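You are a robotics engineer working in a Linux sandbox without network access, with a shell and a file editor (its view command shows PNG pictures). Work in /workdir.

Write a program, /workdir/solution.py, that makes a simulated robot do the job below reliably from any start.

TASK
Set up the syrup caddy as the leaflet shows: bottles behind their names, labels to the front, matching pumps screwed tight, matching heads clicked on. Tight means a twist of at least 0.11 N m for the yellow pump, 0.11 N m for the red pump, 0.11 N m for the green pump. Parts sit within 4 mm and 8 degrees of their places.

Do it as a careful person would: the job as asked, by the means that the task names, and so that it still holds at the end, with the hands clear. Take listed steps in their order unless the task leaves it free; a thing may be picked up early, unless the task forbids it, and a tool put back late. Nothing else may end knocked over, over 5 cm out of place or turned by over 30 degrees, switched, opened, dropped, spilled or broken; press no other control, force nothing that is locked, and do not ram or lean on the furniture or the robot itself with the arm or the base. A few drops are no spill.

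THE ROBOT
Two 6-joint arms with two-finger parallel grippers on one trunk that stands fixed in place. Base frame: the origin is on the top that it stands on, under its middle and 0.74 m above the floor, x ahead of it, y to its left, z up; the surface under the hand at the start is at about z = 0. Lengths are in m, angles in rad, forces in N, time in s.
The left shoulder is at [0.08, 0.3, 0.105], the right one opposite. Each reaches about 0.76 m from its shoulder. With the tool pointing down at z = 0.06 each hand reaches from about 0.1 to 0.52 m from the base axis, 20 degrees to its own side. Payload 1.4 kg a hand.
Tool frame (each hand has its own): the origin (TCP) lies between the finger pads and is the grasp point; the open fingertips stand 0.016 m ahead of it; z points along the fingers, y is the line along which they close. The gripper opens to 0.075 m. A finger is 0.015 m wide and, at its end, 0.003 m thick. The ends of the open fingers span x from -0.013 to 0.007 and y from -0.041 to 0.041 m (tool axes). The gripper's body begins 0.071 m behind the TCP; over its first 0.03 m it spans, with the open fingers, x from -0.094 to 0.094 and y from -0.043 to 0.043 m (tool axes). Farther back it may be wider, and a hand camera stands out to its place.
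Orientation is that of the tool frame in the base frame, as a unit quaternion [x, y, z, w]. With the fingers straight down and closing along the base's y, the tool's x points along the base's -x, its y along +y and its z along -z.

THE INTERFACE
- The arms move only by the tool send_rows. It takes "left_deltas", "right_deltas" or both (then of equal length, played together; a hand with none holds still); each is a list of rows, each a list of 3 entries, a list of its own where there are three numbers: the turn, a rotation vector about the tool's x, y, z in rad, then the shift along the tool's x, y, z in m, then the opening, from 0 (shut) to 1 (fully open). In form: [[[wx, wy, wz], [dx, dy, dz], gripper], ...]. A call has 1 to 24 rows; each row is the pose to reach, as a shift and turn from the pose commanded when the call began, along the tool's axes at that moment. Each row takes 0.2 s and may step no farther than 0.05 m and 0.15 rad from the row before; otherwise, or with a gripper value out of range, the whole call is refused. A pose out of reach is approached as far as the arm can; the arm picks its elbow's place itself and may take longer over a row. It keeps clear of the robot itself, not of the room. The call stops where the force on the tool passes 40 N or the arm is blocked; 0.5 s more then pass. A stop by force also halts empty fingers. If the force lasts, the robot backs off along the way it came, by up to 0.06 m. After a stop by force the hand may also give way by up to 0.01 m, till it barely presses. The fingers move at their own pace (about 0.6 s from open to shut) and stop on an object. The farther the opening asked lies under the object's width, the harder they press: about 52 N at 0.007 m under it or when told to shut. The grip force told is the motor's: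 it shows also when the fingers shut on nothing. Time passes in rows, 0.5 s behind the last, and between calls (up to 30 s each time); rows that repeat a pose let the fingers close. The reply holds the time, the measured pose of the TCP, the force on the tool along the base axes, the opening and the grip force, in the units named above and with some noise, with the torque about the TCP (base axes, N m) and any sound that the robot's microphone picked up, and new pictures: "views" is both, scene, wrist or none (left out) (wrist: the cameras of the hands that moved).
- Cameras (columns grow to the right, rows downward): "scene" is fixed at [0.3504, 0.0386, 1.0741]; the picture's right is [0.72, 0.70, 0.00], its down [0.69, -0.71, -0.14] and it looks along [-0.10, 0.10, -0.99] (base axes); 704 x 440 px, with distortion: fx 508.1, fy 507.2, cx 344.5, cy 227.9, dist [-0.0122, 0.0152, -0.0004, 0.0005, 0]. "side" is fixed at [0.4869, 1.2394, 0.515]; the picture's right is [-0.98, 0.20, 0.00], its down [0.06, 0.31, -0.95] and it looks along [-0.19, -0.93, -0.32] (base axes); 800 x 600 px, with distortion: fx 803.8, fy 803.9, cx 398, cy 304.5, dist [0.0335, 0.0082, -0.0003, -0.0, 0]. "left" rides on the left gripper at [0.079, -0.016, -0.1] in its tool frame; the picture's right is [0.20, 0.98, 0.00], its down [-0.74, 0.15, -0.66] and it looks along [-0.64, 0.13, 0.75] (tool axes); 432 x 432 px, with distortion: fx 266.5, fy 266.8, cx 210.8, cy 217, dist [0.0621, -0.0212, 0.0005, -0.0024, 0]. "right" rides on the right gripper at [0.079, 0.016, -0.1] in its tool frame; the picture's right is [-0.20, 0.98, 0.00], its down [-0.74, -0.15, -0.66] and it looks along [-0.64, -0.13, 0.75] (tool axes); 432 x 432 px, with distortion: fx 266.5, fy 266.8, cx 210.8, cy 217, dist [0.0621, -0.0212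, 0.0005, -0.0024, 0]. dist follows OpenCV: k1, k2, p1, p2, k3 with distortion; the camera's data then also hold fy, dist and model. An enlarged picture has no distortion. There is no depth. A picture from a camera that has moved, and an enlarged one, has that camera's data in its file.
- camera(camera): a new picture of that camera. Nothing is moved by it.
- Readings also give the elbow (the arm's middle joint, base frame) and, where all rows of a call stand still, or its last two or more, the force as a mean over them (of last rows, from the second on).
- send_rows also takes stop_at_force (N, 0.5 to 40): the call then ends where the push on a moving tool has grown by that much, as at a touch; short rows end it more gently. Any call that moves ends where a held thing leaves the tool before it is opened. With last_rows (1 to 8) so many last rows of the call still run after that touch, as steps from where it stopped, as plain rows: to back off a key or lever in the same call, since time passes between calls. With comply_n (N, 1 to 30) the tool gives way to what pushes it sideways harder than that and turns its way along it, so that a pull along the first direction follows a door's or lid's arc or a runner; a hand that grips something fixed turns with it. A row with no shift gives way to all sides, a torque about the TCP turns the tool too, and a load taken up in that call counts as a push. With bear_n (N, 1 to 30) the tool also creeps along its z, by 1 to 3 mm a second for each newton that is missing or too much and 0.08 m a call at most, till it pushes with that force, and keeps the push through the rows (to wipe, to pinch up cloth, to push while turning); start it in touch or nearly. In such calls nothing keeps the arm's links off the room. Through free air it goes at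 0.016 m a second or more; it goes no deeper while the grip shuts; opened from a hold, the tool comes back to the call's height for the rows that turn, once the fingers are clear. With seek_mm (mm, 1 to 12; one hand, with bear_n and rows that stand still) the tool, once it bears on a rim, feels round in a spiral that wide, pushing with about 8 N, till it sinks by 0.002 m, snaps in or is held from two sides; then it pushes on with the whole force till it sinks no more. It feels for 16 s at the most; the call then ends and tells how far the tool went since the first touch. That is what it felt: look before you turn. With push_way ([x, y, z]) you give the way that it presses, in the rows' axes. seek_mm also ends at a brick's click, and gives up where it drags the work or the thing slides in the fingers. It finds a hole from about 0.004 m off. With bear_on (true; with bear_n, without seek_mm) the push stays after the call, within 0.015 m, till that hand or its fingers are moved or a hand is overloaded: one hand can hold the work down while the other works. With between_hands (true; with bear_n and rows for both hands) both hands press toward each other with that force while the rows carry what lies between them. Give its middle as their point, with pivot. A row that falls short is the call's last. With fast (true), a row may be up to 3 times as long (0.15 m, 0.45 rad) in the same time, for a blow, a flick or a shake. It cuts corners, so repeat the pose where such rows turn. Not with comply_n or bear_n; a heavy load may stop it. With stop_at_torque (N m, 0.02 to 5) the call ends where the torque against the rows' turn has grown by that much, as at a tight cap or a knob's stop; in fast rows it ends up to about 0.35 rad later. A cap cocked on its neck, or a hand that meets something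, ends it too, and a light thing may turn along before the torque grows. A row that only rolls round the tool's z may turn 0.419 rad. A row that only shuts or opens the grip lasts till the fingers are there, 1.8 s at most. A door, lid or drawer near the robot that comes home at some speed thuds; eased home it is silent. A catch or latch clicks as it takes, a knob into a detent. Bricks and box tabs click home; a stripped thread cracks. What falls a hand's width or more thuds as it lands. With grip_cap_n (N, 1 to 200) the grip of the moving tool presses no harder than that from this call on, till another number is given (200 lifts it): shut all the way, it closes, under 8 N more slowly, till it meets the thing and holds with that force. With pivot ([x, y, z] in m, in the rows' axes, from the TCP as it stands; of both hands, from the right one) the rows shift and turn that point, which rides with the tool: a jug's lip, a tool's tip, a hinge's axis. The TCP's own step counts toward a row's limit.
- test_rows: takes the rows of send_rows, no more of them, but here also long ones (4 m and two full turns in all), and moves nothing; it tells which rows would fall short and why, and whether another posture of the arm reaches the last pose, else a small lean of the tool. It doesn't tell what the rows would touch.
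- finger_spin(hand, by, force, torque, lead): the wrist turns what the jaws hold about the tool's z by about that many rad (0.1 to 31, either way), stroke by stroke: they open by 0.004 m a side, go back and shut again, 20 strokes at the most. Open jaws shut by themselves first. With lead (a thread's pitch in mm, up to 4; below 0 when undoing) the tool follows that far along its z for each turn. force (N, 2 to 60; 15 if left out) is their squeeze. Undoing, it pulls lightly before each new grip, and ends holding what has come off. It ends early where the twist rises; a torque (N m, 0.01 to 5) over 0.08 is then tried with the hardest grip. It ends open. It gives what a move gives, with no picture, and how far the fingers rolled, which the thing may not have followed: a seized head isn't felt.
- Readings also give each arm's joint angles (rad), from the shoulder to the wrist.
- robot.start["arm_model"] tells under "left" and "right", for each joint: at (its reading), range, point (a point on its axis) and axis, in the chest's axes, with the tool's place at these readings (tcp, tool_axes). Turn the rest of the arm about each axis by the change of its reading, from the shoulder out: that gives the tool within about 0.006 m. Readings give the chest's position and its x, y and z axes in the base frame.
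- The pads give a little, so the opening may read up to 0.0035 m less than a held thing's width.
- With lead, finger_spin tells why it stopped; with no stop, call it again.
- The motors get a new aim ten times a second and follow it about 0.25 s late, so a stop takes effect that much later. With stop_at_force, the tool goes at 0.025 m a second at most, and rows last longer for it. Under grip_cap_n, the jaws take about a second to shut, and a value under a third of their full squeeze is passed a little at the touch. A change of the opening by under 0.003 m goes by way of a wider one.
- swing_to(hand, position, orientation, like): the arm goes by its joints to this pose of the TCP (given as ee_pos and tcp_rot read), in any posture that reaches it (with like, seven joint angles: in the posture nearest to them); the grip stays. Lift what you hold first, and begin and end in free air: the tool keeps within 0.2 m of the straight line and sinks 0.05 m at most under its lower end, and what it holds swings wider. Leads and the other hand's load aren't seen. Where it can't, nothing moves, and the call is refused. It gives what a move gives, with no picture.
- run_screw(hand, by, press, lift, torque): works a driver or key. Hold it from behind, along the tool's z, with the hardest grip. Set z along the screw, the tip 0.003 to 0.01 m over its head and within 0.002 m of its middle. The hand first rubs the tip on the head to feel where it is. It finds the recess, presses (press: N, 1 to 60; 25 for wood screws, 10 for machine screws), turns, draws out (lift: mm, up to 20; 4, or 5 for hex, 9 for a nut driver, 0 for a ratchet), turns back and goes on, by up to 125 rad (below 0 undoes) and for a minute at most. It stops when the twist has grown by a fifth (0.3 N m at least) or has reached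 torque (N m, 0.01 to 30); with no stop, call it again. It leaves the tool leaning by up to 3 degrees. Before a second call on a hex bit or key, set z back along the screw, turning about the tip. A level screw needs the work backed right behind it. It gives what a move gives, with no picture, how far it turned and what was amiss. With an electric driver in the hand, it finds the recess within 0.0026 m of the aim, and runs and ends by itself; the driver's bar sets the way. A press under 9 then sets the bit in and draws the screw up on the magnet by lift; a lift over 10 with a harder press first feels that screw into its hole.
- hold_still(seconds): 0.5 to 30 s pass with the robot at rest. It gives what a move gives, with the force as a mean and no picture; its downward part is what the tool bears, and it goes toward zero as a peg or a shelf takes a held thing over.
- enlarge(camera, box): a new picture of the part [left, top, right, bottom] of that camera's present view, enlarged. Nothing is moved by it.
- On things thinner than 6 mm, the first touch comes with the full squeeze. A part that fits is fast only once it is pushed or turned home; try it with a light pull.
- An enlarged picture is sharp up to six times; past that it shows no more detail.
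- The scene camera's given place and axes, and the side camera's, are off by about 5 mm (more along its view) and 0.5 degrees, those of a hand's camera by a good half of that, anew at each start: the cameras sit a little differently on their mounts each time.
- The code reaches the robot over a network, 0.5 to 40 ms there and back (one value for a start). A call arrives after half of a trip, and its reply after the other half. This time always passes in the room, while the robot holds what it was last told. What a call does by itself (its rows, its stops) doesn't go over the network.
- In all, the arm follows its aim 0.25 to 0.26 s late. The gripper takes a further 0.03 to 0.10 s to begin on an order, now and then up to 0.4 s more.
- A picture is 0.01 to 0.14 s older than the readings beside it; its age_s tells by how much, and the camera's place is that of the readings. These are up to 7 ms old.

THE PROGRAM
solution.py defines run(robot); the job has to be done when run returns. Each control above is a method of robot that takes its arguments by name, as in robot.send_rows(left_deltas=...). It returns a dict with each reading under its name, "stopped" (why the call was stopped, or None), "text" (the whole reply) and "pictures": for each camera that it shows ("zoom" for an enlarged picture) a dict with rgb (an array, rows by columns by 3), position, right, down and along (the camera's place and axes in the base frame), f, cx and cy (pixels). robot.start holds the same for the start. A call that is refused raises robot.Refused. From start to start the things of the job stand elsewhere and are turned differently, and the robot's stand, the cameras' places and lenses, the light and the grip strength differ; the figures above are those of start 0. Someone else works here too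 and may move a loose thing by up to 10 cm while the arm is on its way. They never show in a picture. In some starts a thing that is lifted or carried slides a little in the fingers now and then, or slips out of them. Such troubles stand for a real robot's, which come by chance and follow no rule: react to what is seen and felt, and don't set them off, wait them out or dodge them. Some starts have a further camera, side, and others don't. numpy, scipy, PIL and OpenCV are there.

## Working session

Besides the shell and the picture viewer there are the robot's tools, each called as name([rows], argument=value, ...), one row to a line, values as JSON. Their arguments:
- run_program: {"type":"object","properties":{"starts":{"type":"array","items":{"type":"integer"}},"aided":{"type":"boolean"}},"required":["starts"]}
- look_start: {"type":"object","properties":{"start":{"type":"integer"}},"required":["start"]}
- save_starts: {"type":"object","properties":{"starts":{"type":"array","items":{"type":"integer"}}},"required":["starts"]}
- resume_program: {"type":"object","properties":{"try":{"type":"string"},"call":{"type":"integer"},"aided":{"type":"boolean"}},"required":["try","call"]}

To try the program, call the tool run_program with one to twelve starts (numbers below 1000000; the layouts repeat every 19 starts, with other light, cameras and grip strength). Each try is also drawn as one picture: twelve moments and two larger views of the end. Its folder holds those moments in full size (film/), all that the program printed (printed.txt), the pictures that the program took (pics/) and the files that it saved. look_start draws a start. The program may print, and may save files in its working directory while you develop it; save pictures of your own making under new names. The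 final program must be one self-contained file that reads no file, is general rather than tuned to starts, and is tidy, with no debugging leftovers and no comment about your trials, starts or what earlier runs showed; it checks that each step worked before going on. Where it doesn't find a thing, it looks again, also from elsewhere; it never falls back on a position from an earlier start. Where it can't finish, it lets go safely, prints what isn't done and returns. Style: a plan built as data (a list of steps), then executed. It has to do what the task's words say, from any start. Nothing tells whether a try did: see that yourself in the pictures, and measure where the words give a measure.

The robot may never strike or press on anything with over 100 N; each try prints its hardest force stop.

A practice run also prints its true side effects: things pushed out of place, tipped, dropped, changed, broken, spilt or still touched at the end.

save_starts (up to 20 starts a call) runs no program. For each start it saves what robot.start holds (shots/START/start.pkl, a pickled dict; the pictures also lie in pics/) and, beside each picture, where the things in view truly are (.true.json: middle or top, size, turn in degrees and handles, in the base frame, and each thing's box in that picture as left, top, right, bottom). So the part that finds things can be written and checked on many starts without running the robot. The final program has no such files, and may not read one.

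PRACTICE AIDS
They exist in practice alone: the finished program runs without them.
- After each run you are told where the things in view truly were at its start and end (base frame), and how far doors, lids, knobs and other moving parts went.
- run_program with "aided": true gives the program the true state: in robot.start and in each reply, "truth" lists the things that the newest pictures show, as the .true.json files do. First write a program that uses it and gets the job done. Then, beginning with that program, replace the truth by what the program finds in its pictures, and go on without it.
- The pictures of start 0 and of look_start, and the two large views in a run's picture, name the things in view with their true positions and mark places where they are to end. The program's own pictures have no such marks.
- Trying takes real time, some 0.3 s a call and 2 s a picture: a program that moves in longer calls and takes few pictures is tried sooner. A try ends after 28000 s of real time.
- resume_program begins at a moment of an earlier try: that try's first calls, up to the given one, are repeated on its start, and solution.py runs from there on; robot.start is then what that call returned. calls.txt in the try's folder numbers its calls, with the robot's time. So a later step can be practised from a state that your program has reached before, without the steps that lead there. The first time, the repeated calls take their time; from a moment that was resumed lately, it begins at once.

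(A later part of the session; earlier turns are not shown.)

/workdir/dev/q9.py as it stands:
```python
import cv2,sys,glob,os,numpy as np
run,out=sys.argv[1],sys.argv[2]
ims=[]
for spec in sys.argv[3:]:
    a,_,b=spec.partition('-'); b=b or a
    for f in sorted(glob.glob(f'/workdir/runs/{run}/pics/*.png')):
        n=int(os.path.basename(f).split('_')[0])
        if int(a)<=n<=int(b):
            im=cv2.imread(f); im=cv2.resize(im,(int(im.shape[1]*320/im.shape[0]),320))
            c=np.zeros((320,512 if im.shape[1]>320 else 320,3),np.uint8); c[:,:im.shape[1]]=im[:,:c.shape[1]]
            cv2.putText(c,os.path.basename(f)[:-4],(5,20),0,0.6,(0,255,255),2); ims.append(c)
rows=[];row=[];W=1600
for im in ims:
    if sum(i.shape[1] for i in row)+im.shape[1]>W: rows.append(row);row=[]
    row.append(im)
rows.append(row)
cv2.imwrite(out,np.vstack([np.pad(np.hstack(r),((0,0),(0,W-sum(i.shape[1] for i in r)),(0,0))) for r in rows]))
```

run_program(starts=[545,546,547,548,549,550,551,552,553,554,555,556])

```text
start 545: the program ran to its end; ended at 921 s after 630 calls; force stops 0; side effects: none; picture: runs/049_start545/film.png
truly, at the start (base frame, m): small vanilla bottle middle [0.461, 0.224, 0.062], turned 54.0 degrees; small cherry bottle middle [0.398, 0.124, 0.062], turned -46.0 degrees; small mint bottle middle [0.495, 0.395, 0.062], turned -120.0 degrees; yellow pump middle [0.225, -0.07, 0.089], turned -127.0 degrees; yellow pump head middle [0.164, 0.114, 0.011], turned -56.0 degrees; red pump middle [0.3, 0.028, 0.089], turned -127.0 degrees; red pump head middle [0.067, 0.049, 0.011], turned -117.0 degrees; green pump middle [0.262, -0.021, 0.089], turned -127.0 degrees; green pump head middle [0.124, 0.002, 0.011], turned 77.0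 degrees; syrup caddy middle [0.315, 0.216, 0.018], turned -135.0 degrees; syrup leaflet middle [0.463, -0.088, 0.133], turned -136.0 degrees; pump stand middle [0.262, -0.021, 0.056], turned -127.0 degrees
truly, at the end (base frame, m): small vanilla bottle middle [0.379, 0.279, 0.071], turned -137.0 degrees; small cherry bottle middle [0.315, 0.216, 0.071], turned -137.0 degrees; small mint bottle middle [0.251, 0.152, 0.071], turned -137.0 degrees; yellow pump middle [0.379, 0.279, 0.096], turned -63.0 degrees; yellow pump head middle [0.37, 0.288, 0.165], turned -136.0 degrees; red pump middle [0.315, 0.216, 0.096], turned -96.0 degrees; red pump head middle [0.306, 0.224, 0.165], turned -135.0 degrees; green pump middle [0.251, 0.152, 0.096], turned -110.0 degrees; green pump head middle [0.243, 0.16, 0.165], turned -136.0 degrees; syrup leaflet middle [0.463, -0.088, 0.133], turned -136.0 degrees
The caddy is set up.

start 546: the program ran to its end; ended at 915 s after 585 calls; force stops 0; side effects: none; picture: runs/049_start546/film.png
truly, at the start (base frame, m): small vanilla bottle middle [0.387, 0.355, 0.062], turned -57.0 degrees; small cherry bottle middle [0.483, 0.088, 0.062], turned -23.0 degrees; small mint bottle middle [0.503, 0.195, 0.062], turned -78.0 degrees; yellow pump middle [0.352, -0.101, 0.089], turned -128.0 degrees; yellow pump head middle [0.222, 0.19, 0.011], turned 109.0 degrees; red pump middle [0.428, -0.003, 0.089], turned -128.0 degrees; red pump head middle [0.215, -0.013, 0.011], turned -93.0 degrees; green pump middle [0.39, -0.052, 0.089], turned -128.0 degrees; green pump head middle [0.111, -0.045, 0.011], turned -130.0 degrees; syrup caddy middle [0.35, 0.18, 0.018], turned -135.0 degrees; pump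 stand middle [0.39, -0.052, 0.056], turned -128.0 degrees; syrup leaflet middle [0.606, -0.086, 0.133], turned -134.0 degrees
truly, at the end (base frame, m): small vanilla bottle middle [0.414, 0.244, 0.071], turned -137.0 degrees; small cherry bottle middle [0.35, 0.18, 0.071], turned -137.0 degrees; small mint bottle middle [0.286, 0.116, 0.071], turned -136.0 degrees; yellow pump middle [0.414, 0.244, 0.096], turned -92.0 degrees; yellow pump head middle [0.406, 0.253, 0.165], turned -136.0 degrees; red pump middle [0.35, 0.18, 0.096], turned -118.0 degrees; red pump head middle [0.342, 0.189, 0.165], turned -135.0 degrees; green pump middle [0.286, 0.116, 0.096], turned -120.0 degrees; green pump head middle [0.278, 0.124, 0.165], turned -135.0 degrees; pump stand middle [0.39, -0.052, 0.056], turned -128.0 degrees; syrup leaflet middle [0.606, -0.086, 0.133], turned -134.0 degrees
The caddy is set up.

start 547: the program ran to its end; ended at 1022 s after 721 calls; force stops 0; side effects: none; picture: runs/049_start547/film.png
truly, at the start (base frame, m): small vanilla bottle middle [0.379, 0.327, 0.062], turned -131.0 degrees; small cherry bottle middle [0.449, 0.057, 0.062], turned 37.0 degrees; small mint bottle middle [0.538, 0.132, 0.062], turned -34.0 degrees; yellow pump middle [0.304, -0.113, 0.089], turned -142.0 degrees; yellow pump head middle [0.096, 0.072, 0.011], turned -161.0 degrees; red pump middle [0.402, -0.037, 0.089], turned -142.0 degrees; red pump head middle [0.104, -0.051, 0.011], turned -81.0 degrees; green pump middle [0.353, -0.075, 0.089], turned -142.0 degrees; green pump head middle [0.019, -0.106, 0.011], turned -166.0 degrees; syrup caddy middle [0.279, 0.11, 0.018], turned -135.0 degrees; pump stand middle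 [0.353, -0.075, 0.056], turned -142.0 degrees; syrup leaflet middle [0.526, -0.16, 0.133], turned -137.0 degrees
truly, at the end (base frame, m): small vanilla bottle middle [0.344, 0.173, 0.071], turned -136.0 degrees; small cherry bottle middle [0.279, 0.11, 0.071], turned -137.0 degrees; small mint bottle middle [0.216, 0.046, 0.071], turned -136.0 degrees; yellow pump middle [0.344, 0.173, 0.096], turned -121.0 degrees; yellow pump head middle [0.335, 0.182, 0.165], turned -135.0 degrees; red pump middle [0.279, 0.11, 0.096], turned -150.0 degrees; red pump head middle [0.271, 0.118, 0.165], turned -136.0 degrees; green pump middle [0.216, 0.046, 0.096], turned -151.0 degrees; green pump head middle [0.207, 0.054, 0.165], turned -135.0 degrees
Could not click the yellow head on: the left arm fell short of a pose.
The caddy is set up.

start 548: the program ran to its end; ended at 917 s after 633 calls; force stops 0; side effects: none; picture: runs/049_start548/film.png
truly, at the start (base frame, m): small vanilla bottle middle [0.37, 0.387, 0.062], turned -118.0 degrees; small cherry bottle middle [0.448, 0.099, 0.062], turned -124.0 degrees; small mint bottle middle [0.496, 0.276, 0.062], turned 38.0 degrees; yellow pump middle [0.242, -0.026, 0.089], turned -163.0 degrees; yellow pump head middle [0.093, 0.162, 0.011], turned 26.0 degrees; red pump middle [0.36, 0.01, 0.089], turned -163.0 degrees; red pump head middle [0.072, 0.092, 0.011], turned -154.0 degrees; green pump middle [0.301, -0.008, 0.089], turned -163.0 degrees; green pump head middle [0.144, -0.111, 0.011], turned -129.0 degrees; syrup caddy middle [0.279, 0.18, 0.018], turned -135.0 degrees; pump stand middle [0.301, -0.008, 0.056], turned -163.0 degrees; syrup leaflet middle [0.544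, -0.075, 0.133], turned -131.0 degrees
truly, at the end (base frame, m): small vanilla bottle middle [0.344, 0.244, 0.071], turned -136.0 degrees; small cherry bottle middle [0.28, 0.18, 0.071], turned -137.0 degrees; small mint bottle middle [0.216, 0.117, 0.071], turned -137.0 degrees; yellow pump middle [0.344, 0.244, 0.096], turned -119.0 degrees; yellow pump head middle [0.335, 0.252, 0.165], turned -135.0 degrees; red pump middle [0.28, 0.18, 0.096], turned -155.0 degrees; red pump head middle [0.271, 0.189, 0.165], turned -135.0 degrees; green pump middle [0.216, 0.117, 0.096], turned -152.0 degrees; green pump head middle [0.207, 0.125, 0.165], turned -135.0 degrees
Could not get the red head within reach: there is no clear way for the red head.
The caddy is set up.

start 549: the program ran to its end; ended at 951 s after 765 calls; force stops 0; side effects: none; picture: runs/049_start549/film.png
truly, at the start (base frame, m): small vanilla bottle middle [0.456, 0.37, 0.062], turned -103.0 degrees; small cherry bottle middle [0.429, 0.167, 0.062], turned 34.0 degrees; small mint bottle middle [0.584, 0.257, 0.062], turned -100.0 degrees; yellow pump middle [0.298, -0.023, 0.089], turned -113.0 degrees; yellow pump head middle [0.115, 0.18, 0.011], turned -178.0 degrees; red pump middle [0.347, 0.091, 0.089], turned -113.0 degrees; red pump head middle [0.07, 0.076, 0.011], turned -94.0 degrees; green pump middle [0.322, 0.034, 0.089], turned -113.0 degrees; green pump head middle [0.158, -0.078, 0.011], turned -108.0 degrees; syrup caddy middle [0.315, 0.216, 0.018], turned -135.0 degrees; pump stand middle [0.322, 0.034, 0.056], turned -113.0 degrees; syrup leaflet middle [0.561, -0.038, 0.133], turned -137.0 degrees
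truly, at the end (base frame, m): small vanilla bottle middle [0.378, 0.279, 0.071], turned -137.0 degrees; small cherry bottle middle [0.315, 0.216, 0.071], turned -137.0 degrees; small mint bottle middle [0.251, 0.152, 0.071], turned -137.0 degrees; yellow pump middle [0.378, 0.279, 0.096], turned -76.0 degrees; yellow pump head middle [0.37, 0.287, 0.165], turned -135.0 degrees; red pump middle [0.315, 0.216, 0.096], turned -90.0 degrees; red pump head middle [0.306, 0.224, 0.165], turned -135.0 degrees; green pump middle [0.251, 0.152, 0.096], turned -109.0 degrees; green pump head middle [0.243, 0.161, 0.165], turned -137.0 degrees; syrup leaflet middle [0.561, -0.038, 0.133], turned -137.0 degrees; pump stand middle [0.322, 0.034, 0.056], turned -113.0 degrees
Could not get the yellow head within reach: the left arm fell short of a pose.
The caddy is set up.

start 550: the program ran to its end; ended at 900 s after 567 calls; force stops 0; side effects: none; picture: runs/049_start550/film.png
truly, at the start (base frame, m): small vanilla bottle middle [0.48, 0.379, 0.062], turned 86.0 degrees; small cherry bottle middle [0.403, 0.157, 0.062], turned -118.0 degrees; small mint bottle middle [0.569, 0.209, 0.062], turned 179.0 degrees; yellow pump middle [0.259, -0.042, 0.089], turned -142.0 degrees; yellow pump head middle [0.182, 0.1, 0.011], turned -157.0 degrees; red pump middle [0.356, 0.035, 0.089], turned -142.0 degrees; red pump head middle [0.05, 0.106, 0.011], turned -125.0 degrees; green pump middle [0.307, -0.004, 0.089], turned -142.0 degrees; green pump head middle [0.134, -0.047, 0.011], turned -123.0 degrees; syrup caddy middle [0.315, 0.216, 0.018], turned -135.0 degrees; pump stand middle [0.307, -0.004, 0.056], turned -142.0 degrees; syrup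 leaflet middle [0.535, -0.057, 0.133], turned -133.0 degrees
truly, at the end (base frame, m): small vanilla bottle middle [0.378, 0.279, 0.071], turned -137.0 degrees; small cherry bottle middle [0.315, 0.216, 0.071], turned -137.0 degrees; small mint bottle middle [0.251, 0.152, 0.071], turned -136.0 degrees; yellow pump middle [0.378, 0.279, 0.096], turned -91.0 degrees; yellow pump head middle [0.37, 0.287, 0.165], turned -135.0 degrees; red pump middle [0.315, 0.216, 0.096], turned -120.0 degrees; red pump head middle [0.306, 0.224, 0.165], turned -135.0 degrees; green pump middle [0.251, 0.152, 0.096], turned -120.0 degrees; green pump head middle [0.242, 0.16, 0.165], turned -135.0 degrees; syrup leaflet middle [0.535, -0.057, 0.133], turned -133.0 degrees; pump stand middle [0.307, -0.004, 0.056], turned -142.0 degrees
Could not click the yellow head on: the yellow head is not where it was thought to be.
The caddy is set up.

start 551: the program ran to its end; ended at 1090 s after 896 calls; force stops 0; side effects: none; picture: runs/049_start551/film.png
truly, at the start (base frame, m): small vanilla bottle middle [0.407, 0.279, 0.062], turned 78.0 degrees; small cherry bottle middle [0.424, 0.051, 0.062], turned -137.0 degrees; small mint bottle middle [0.497, 0.243, 0.062], turned -151.0 degrees; yellow pump middle [0.232, -0.161, 0.089], turned -130.0 degrees; yellow pump head middle [0.109, 0.015, 0.011], turned -149.0 degrees; red pump middle [0.312, -0.066, 0.089], turned -130.0 degrees; red pump head middle [0.156, -0.101, 0.011], turned -93.0 degrees; green pump middle [0.272, -0.113, 0.089], turned -130.0 degrees; green pump head middle [0.027, -0.116, 0.011], turned -126.0 degrees; syrup caddy middle [0.279, 0.11, 0.018], turned -135.0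 degrees; pump stand middle [0.272, -0.113, 0.056], turned -130.0 degrees; syrup leaflet middle [0.524, -0.146, 0.133], turned -141.0 degrees
truly, at the end (base frame, m): small vanilla bottle middle [0.343, 0.173, 0.071], turned -136.0 degrees; small cherry bottle middle [0.279, 0.109, 0.071], turned -137.0 degrees; small mint bottle middle [0.216, 0.046, 0.071], turned -137.0 degrees; yellow pump middle [0.343, 0.173, 0.096], turned -91.0 degrees; yellow pump head middle [0.335, 0.182, 0.165], turned -135.0 degrees; red pump middle [0.279, 0.109, 0.096], turned -123.0 degrees; red pump head middle [0.271, 0.118, 0.165], turned -135.0 degrees; green pump middle [0.216, 0.046, 0.096], turned -123.0 degrees; green pump head middle [0.207, 0.054, 0.165], turned -135.0 degrees; syrup leaflet middle [0.524, -0.146, 0.133], turned -141.0 degrees; pump stand middle [0.272, -0.113, 0.056], turned -130.0 degrees
Could not read the names on the caddy: the names on the caddy could not be read.
Could not get the yellow head within reach: the left arm was stopped: stopped in row 20 (left hand): the held thing left the tool; the commanded pose is now the measured one.
The caddy is set up.

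start 552: the program ran to its end; ended at 920 s after 570 calls; force stops 0; side effects: none; picture: runs/049_start552/film.png
truly, at the start (base frame, m): small vanilla bottle middle [0.118, -0.078, 0.062], turned -7.0 degrees; small cherry bottle middle [0.279, -0.014, 0.062], turned 17.0 degrees; small mint bottle middle [0.129, 0.062, 0.062], turned 86.0 degrees; yellow pump middle [0.583, -0.22, 0.089], turned -28.0 degrees; yellow pump head middle [0.41, -0.309, 0.011], turned -41.0 degrees; red pump middle [0.474, -0.161, 0.089], turned -28.0 degrees; red pump head middle [0.34, -0.372, 0.011], turned -14.0 degrees; green pump middle [0.528, -0.19, 0.089], turned -28.0 degrees; green pump head middle [0.44, -0.454, 0.011], turned -2.0 degrees; pump stand middle [0.528, -0.19, 0.056], turned -28.0 degrees; syrup caddy middle [0.279, -0.18, 0.018], turned -45.0 degrees; syrup leaflet middle [0.562, 0.076, 0.133], turned -45.0 degrees
truly, at the end (base frame, m): small vanilla bottle middle [0.216, -0.117, 0.071], turned -47.0 degrees; small cherry bottle middle [0.279, -0.18, 0.071], turned -47.0 degrees; small mint bottle middle [0.343, -0.244, 0.071], turned -48.0 degrees; yellow pump middle [0.216, -0.117, 0.096], turned 10.0 degrees; yellow pump head middle [0.207, -0.125, 0.165], turned -45.0 degrees; red pump middle [0.279, -0.18, 0.096], turned -18.0 degrees; red pump head middle [0.271, -0.189, 0.165], turned -45.0 degrees; green pump middle [0.343, -0.244, 0.096], turned -32.0 degrees; green pump head middle [0.334, -0.252, 0.165], turned -45.0 degrees; syrup leaflet middle [0.562, 0.076, 0.133], turned -45.0 degrees
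Could not click the yellow head on: the yellow head is not where it was thought to be.
The caddy is set up.

start 553: the program ran to its end; ended at 935 s after 654 calls; force stops 0; side effects: none; picture: runs/049_start553/film.png
truly, at the start (base frame, m): small vanilla bottle middle [0.379, 0.367, 0.062], turned -47.0 degrees; small cherry bottle middle [0.438, 0.103, 0.062], turned 100.0 degrees; small mint bottle middle [0.541, 0.237, 0.062], turned 51.0 degrees; yellow pump middle [0.294, -0.071, 0.089], turned -164.0 degrees; yellow pump head middle [0.121, 0.098, 0.011], turned -131.0 degrees; red pump middle [0.413, -0.036, 0.089], turned -164.0 degrees; red pump head middle [0.158, 0.008, 0.011], turned 80.0 degrees; green pump middle [0.354, -0.054, 0.089], turned -164.0 degrees; green pump head middle [0.108, -0.056, 0.011], turned -107.0 degrees; syrup caddy middle [0.315, 0.145, 0.018], turned -135.0 degrees; pump stand middle [0.354, -0.054, 0.056], turned -164.0 degrees; syrup leaflet middle [0.566, -0.127, 0.133], turned -136.0 degrees
truly, at the end (base frame, m): small vanilla bottle middle [0.378, 0.209, 0.071], turned -137.0 degrees; small cherry bottle middle [0.315, 0.145, 0.071], turned -137.0 degrees; small mint bottle middle [0.251, 0.081, 0.071], turned -137.0 degrees; yellow pump middle [0.378, 0.209, 0.096], turned -121.0 degrees; yellow pump head middle [0.37, 0.217, 0.165], turned -135.0 degrees; red pump middle [0.315, 0.145, 0.096], turned -137.0 degrees; red pump head middle [0.306, 0.153, 0.165], turned -135.0 degrees; green pump middle [0.251, 0.081, 0.096], turned -167.0 degrees; green pump head middle [0.243, 0.09, 0.165], turned -135.0 degrees; syrup leaflet middle [0.566, -0.127, 0.133], turned -136.0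 degrees
The caddy is set up.

start 554: the program ran to its end; ended at 998 s after 682 calls; force stops 0; side effects: none; picture: runs/049_start554/film.png
truly, at the start (base frame, m): small vanilla bottle middle [0.439, 0.37, 0.062], turned -128.0 degrees; small cherry bottle middle [0.464, 0.176, 0.062], turned -19.0 degrees; small mint bottle middle [0.535, 0.275, 0.062], turned -151.0 degrees; yellow pump middle [0.255, -0.03, 0.089], turned -143.0 degrees; yellow pump head middle [0.148, 0.216, 0.011], turned -152.0 degrees; red pump middle [0.354, 0.045, 0.089], turned -143.0 degrees; red pump head middle [0.103, 0.143, 0.011], turned -122.0 degrees; green pump middle [0.304, 0.007, 0.089], turned -143.0 degrees; green pump head middle [0.153, -0.048, 0.011], turned -131.0 degrees; syrup caddy middle [0.315, 0.216, 0.018], turned -135.0 degrees; pump stand middle [0.304, 0.007, 0.056], turned -143.0 degrees; syrup leaflet middle [0.562, -0.025, 0.133], turned -127.0 degrees
truly, at the end (base frame, m): small vanilla bottle middle [0.379, 0.279, 0.071], turned -137.0 degrees; small cherry bottle middle [0.315, 0.216, 0.071], turned -137.0 degrees; small mint bottle middle [0.251, 0.151, 0.071], turned -136.0 degrees; yellow pump middle [0.379, 0.279, 0.096], turned -91.0 degrees; yellow pump head middle [0.37, 0.288, 0.165], turned -135.0 degrees; red pump middle [0.315, 0.216, 0.096], turned -122.0 degrees; red pump head middle [0.306, 0.224, 0.165], turned -136.0 degrees; green pump middle [0.251, 0.151, 0.096], turned -124.0 degrees; green pump head middle [0.243, 0.16, 0.165], turned -135.0 degrees; syrup leaflet middle [0.562, -0.025, 0.133], turned -127.0 degrees; pump stand middle [0.304, 0.007, 0.056], turned -143.0 degrees
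Could not get the green head within reach: the green head is not where it was thought to be.
The caddy is set up.

start 555: the program ran to its end; ended at 853 s after 545 calls; force stops 0; side effects: none; picture: runs/049_start555/film.png
truly, at the start (base frame, m): small vanilla bottle middle [0.4, 0.428, 0.062], turned -152.0 degrees; small cherry bottle middle [0.438, 0.173, 0.062], turned 5.0 degrees; small mint bottle middle [0.506, 0.288, 0.062], turned -85.0 degrees; yellow pump middle [0.263, -0.029, 0.089], turned -157.0 degrees; yellow pump head middle [0.105, 0.152, 0.011], turned -131.0 degrees; red pump middle [0.377, 0.018, 0.089], turned -157.0 degrees; red pump head middle [0.07, 0.105, 0.011], turned -86.0 degrees; green pump middle [0.32, -0.006, 0.089], turned -157.0 degrees; green pump head middle [0.099, -0.052, 0.011], turned -101.0 degrees; syrup caddy middle [0.315, 0.216, 0.018], turned -135.0 degrees; pump stand middle [0.32, -0.006, 0.056], turned -157.0 degrees; syrup leaflet middle [0.616, -0.031, 0.133], turned -138.0 degrees
truly, at the end (base frame, m): small vanilla bottle middle [0.378, 0.279, 0.071], turned -137.0 degrees; small cherry bottle middle [0.315, 0.216, 0.071], turned -137.0 degrees; small mint bottle middle [0.251, 0.152, 0.071], turned -138.0 degrees; yellow pump middle [0.378, 0.279, 0.096], turned -106.0 degrees; yellow pump head middle [0.37, 0.288, 0.165], turned -136.0 degrees; red pump middle [0.315, 0.216, 0.096], turned -137.0 degrees; red pump head middle [0.306, 0.224, 0.165], turned -135.0 degrees; green pump middle [0.251, 0.152, 0.096], turned -137.0 degrees; green pump head middle [0.243, 0.161, 0.165], turned -136.0 degrees; pump stand middle [0.32, -0.006, 0.056], turned -157.0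 degrees
The caddy is set up.

start 556: the program ran to its end; ended at 910 s after 672 calls; force stops 0; side effects: none; picture: runs/049_start556/film.png
truly, at the start (base frame, m): small vanilla bottle middle [0.331, 0.384, 0.062], turned -79.0 degrees; small cherry bottle middle [0.463, 0.158, 0.062], turned -158.0 degrees; small mint bottle middle [0.553, 0.309, 0.062], turned 52.0 degrees; yellow pump middle [0.278, 0.009, 0.089], turned -143.0 degrees; yellow pump head middle [0.136, 0.21, 0.011], turned -179.0 degrees; red pump middle [0.378, 0.083, 0.089], turned -143.0 degrees; red pump head middle [0.158, 0.046, 0.011], turned -152.0 degrees; green pump middle [0.328, 0.046, 0.089], turned -143.0 degrees; green pump head middle [0.13, 0.002, 0.011], turned -125.0 degrees; syrup caddy middle [0.315, 0.216, 0.018], turned -135.0 degrees; pump stand middle [0.328, 0.046, 0.056], turned -143.0 degrees; syrup leaflet middle [0.539, -0.087, 0.133], turned -136.0 degrees
truly, at the end (base frame, m): small vanilla bottle middle [0.378, 0.279, 0.071], turned -137.0 degrees; small cherry bottle middle [0.315, 0.216, 0.071], turned -137.0 degrees; small mint bottle middle [0.251, 0.153, 0.071], turned -136.0 degrees; yellow pump middle [0.378, 0.279, 0.096], turned -92.0 degrees; yellow pump head middle [0.37, 0.288, 0.165], turned -136.0 degrees; red pump middle [0.315, 0.216, 0.096], turned -120.0 degrees; red pump head middle [0.306, 0.224, 0.165], turned -135.0 degrees; green pump middle [0.251, 0.153, 0.096], turned -136.0 degrees; green pump head middle [0.242, 0.161, 0.165], turned -135.0 degrees; syrup leaflet middle [0.539, -0.087, 0.133], turned -136.0 degrees; pump stand middle [0.328, 0.046, 0.056], turned -143.0 degrees
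The caddy is set up.
```

```bash
cd /workdir; ls runs/049_start551/pics | grep png | grep -v zoom | tr '\n' ' ' | cut -c1-900; echo; python3 - <<'E'
import subprocess,os
fs=[f[:3] for f in sorted(os.listdir('/workdir/runs/049_start551/pics')) if f.endswith('png') and 'zoom' not in f and f[:3]!='000'][1:20]
subprocess.run(['python3','dev/q9.py','049_start551','dev/m.png',*fs])
E
```

```text
000_left.png 000_right.png 000_scene.png 000_side.png 001_scene.png 008_scene.png 018_left.png 019_left.png 023_left.png 027_left.png 032_left.png 035_left.png 038_left.png 040_left.png 044_left.png 049_scene.png 060_left.png 135_right.png 137_right.png 140_right.png 141_right.png 144_right.png 148_right.png 221_left.png 224_left.png 230_left.png 238_scene.png 249_left.png 250_left.png 266_left.png 269_left.png 274_left.png 280_left.png 293_scene.png 304_left.png 305_left.png 424_left.png 428_left.png 433_left.png 438_left.png 444_left.png 447_left.png 452_left.png 455_left.png 460_left.png 465_left.png 469_left.png 479_left.png 483_left.png 486_left.png 489_left.png 494_left.png 497_left.png 501_left.png 508_left.png 511_left.png 514_left.png 519_left.png 523_left.png 528_left.png 538_left.png 541_left.png 545_left.png 552_left.png 555_left.png 559_left.png 562_left.png 569_left.png 573
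```

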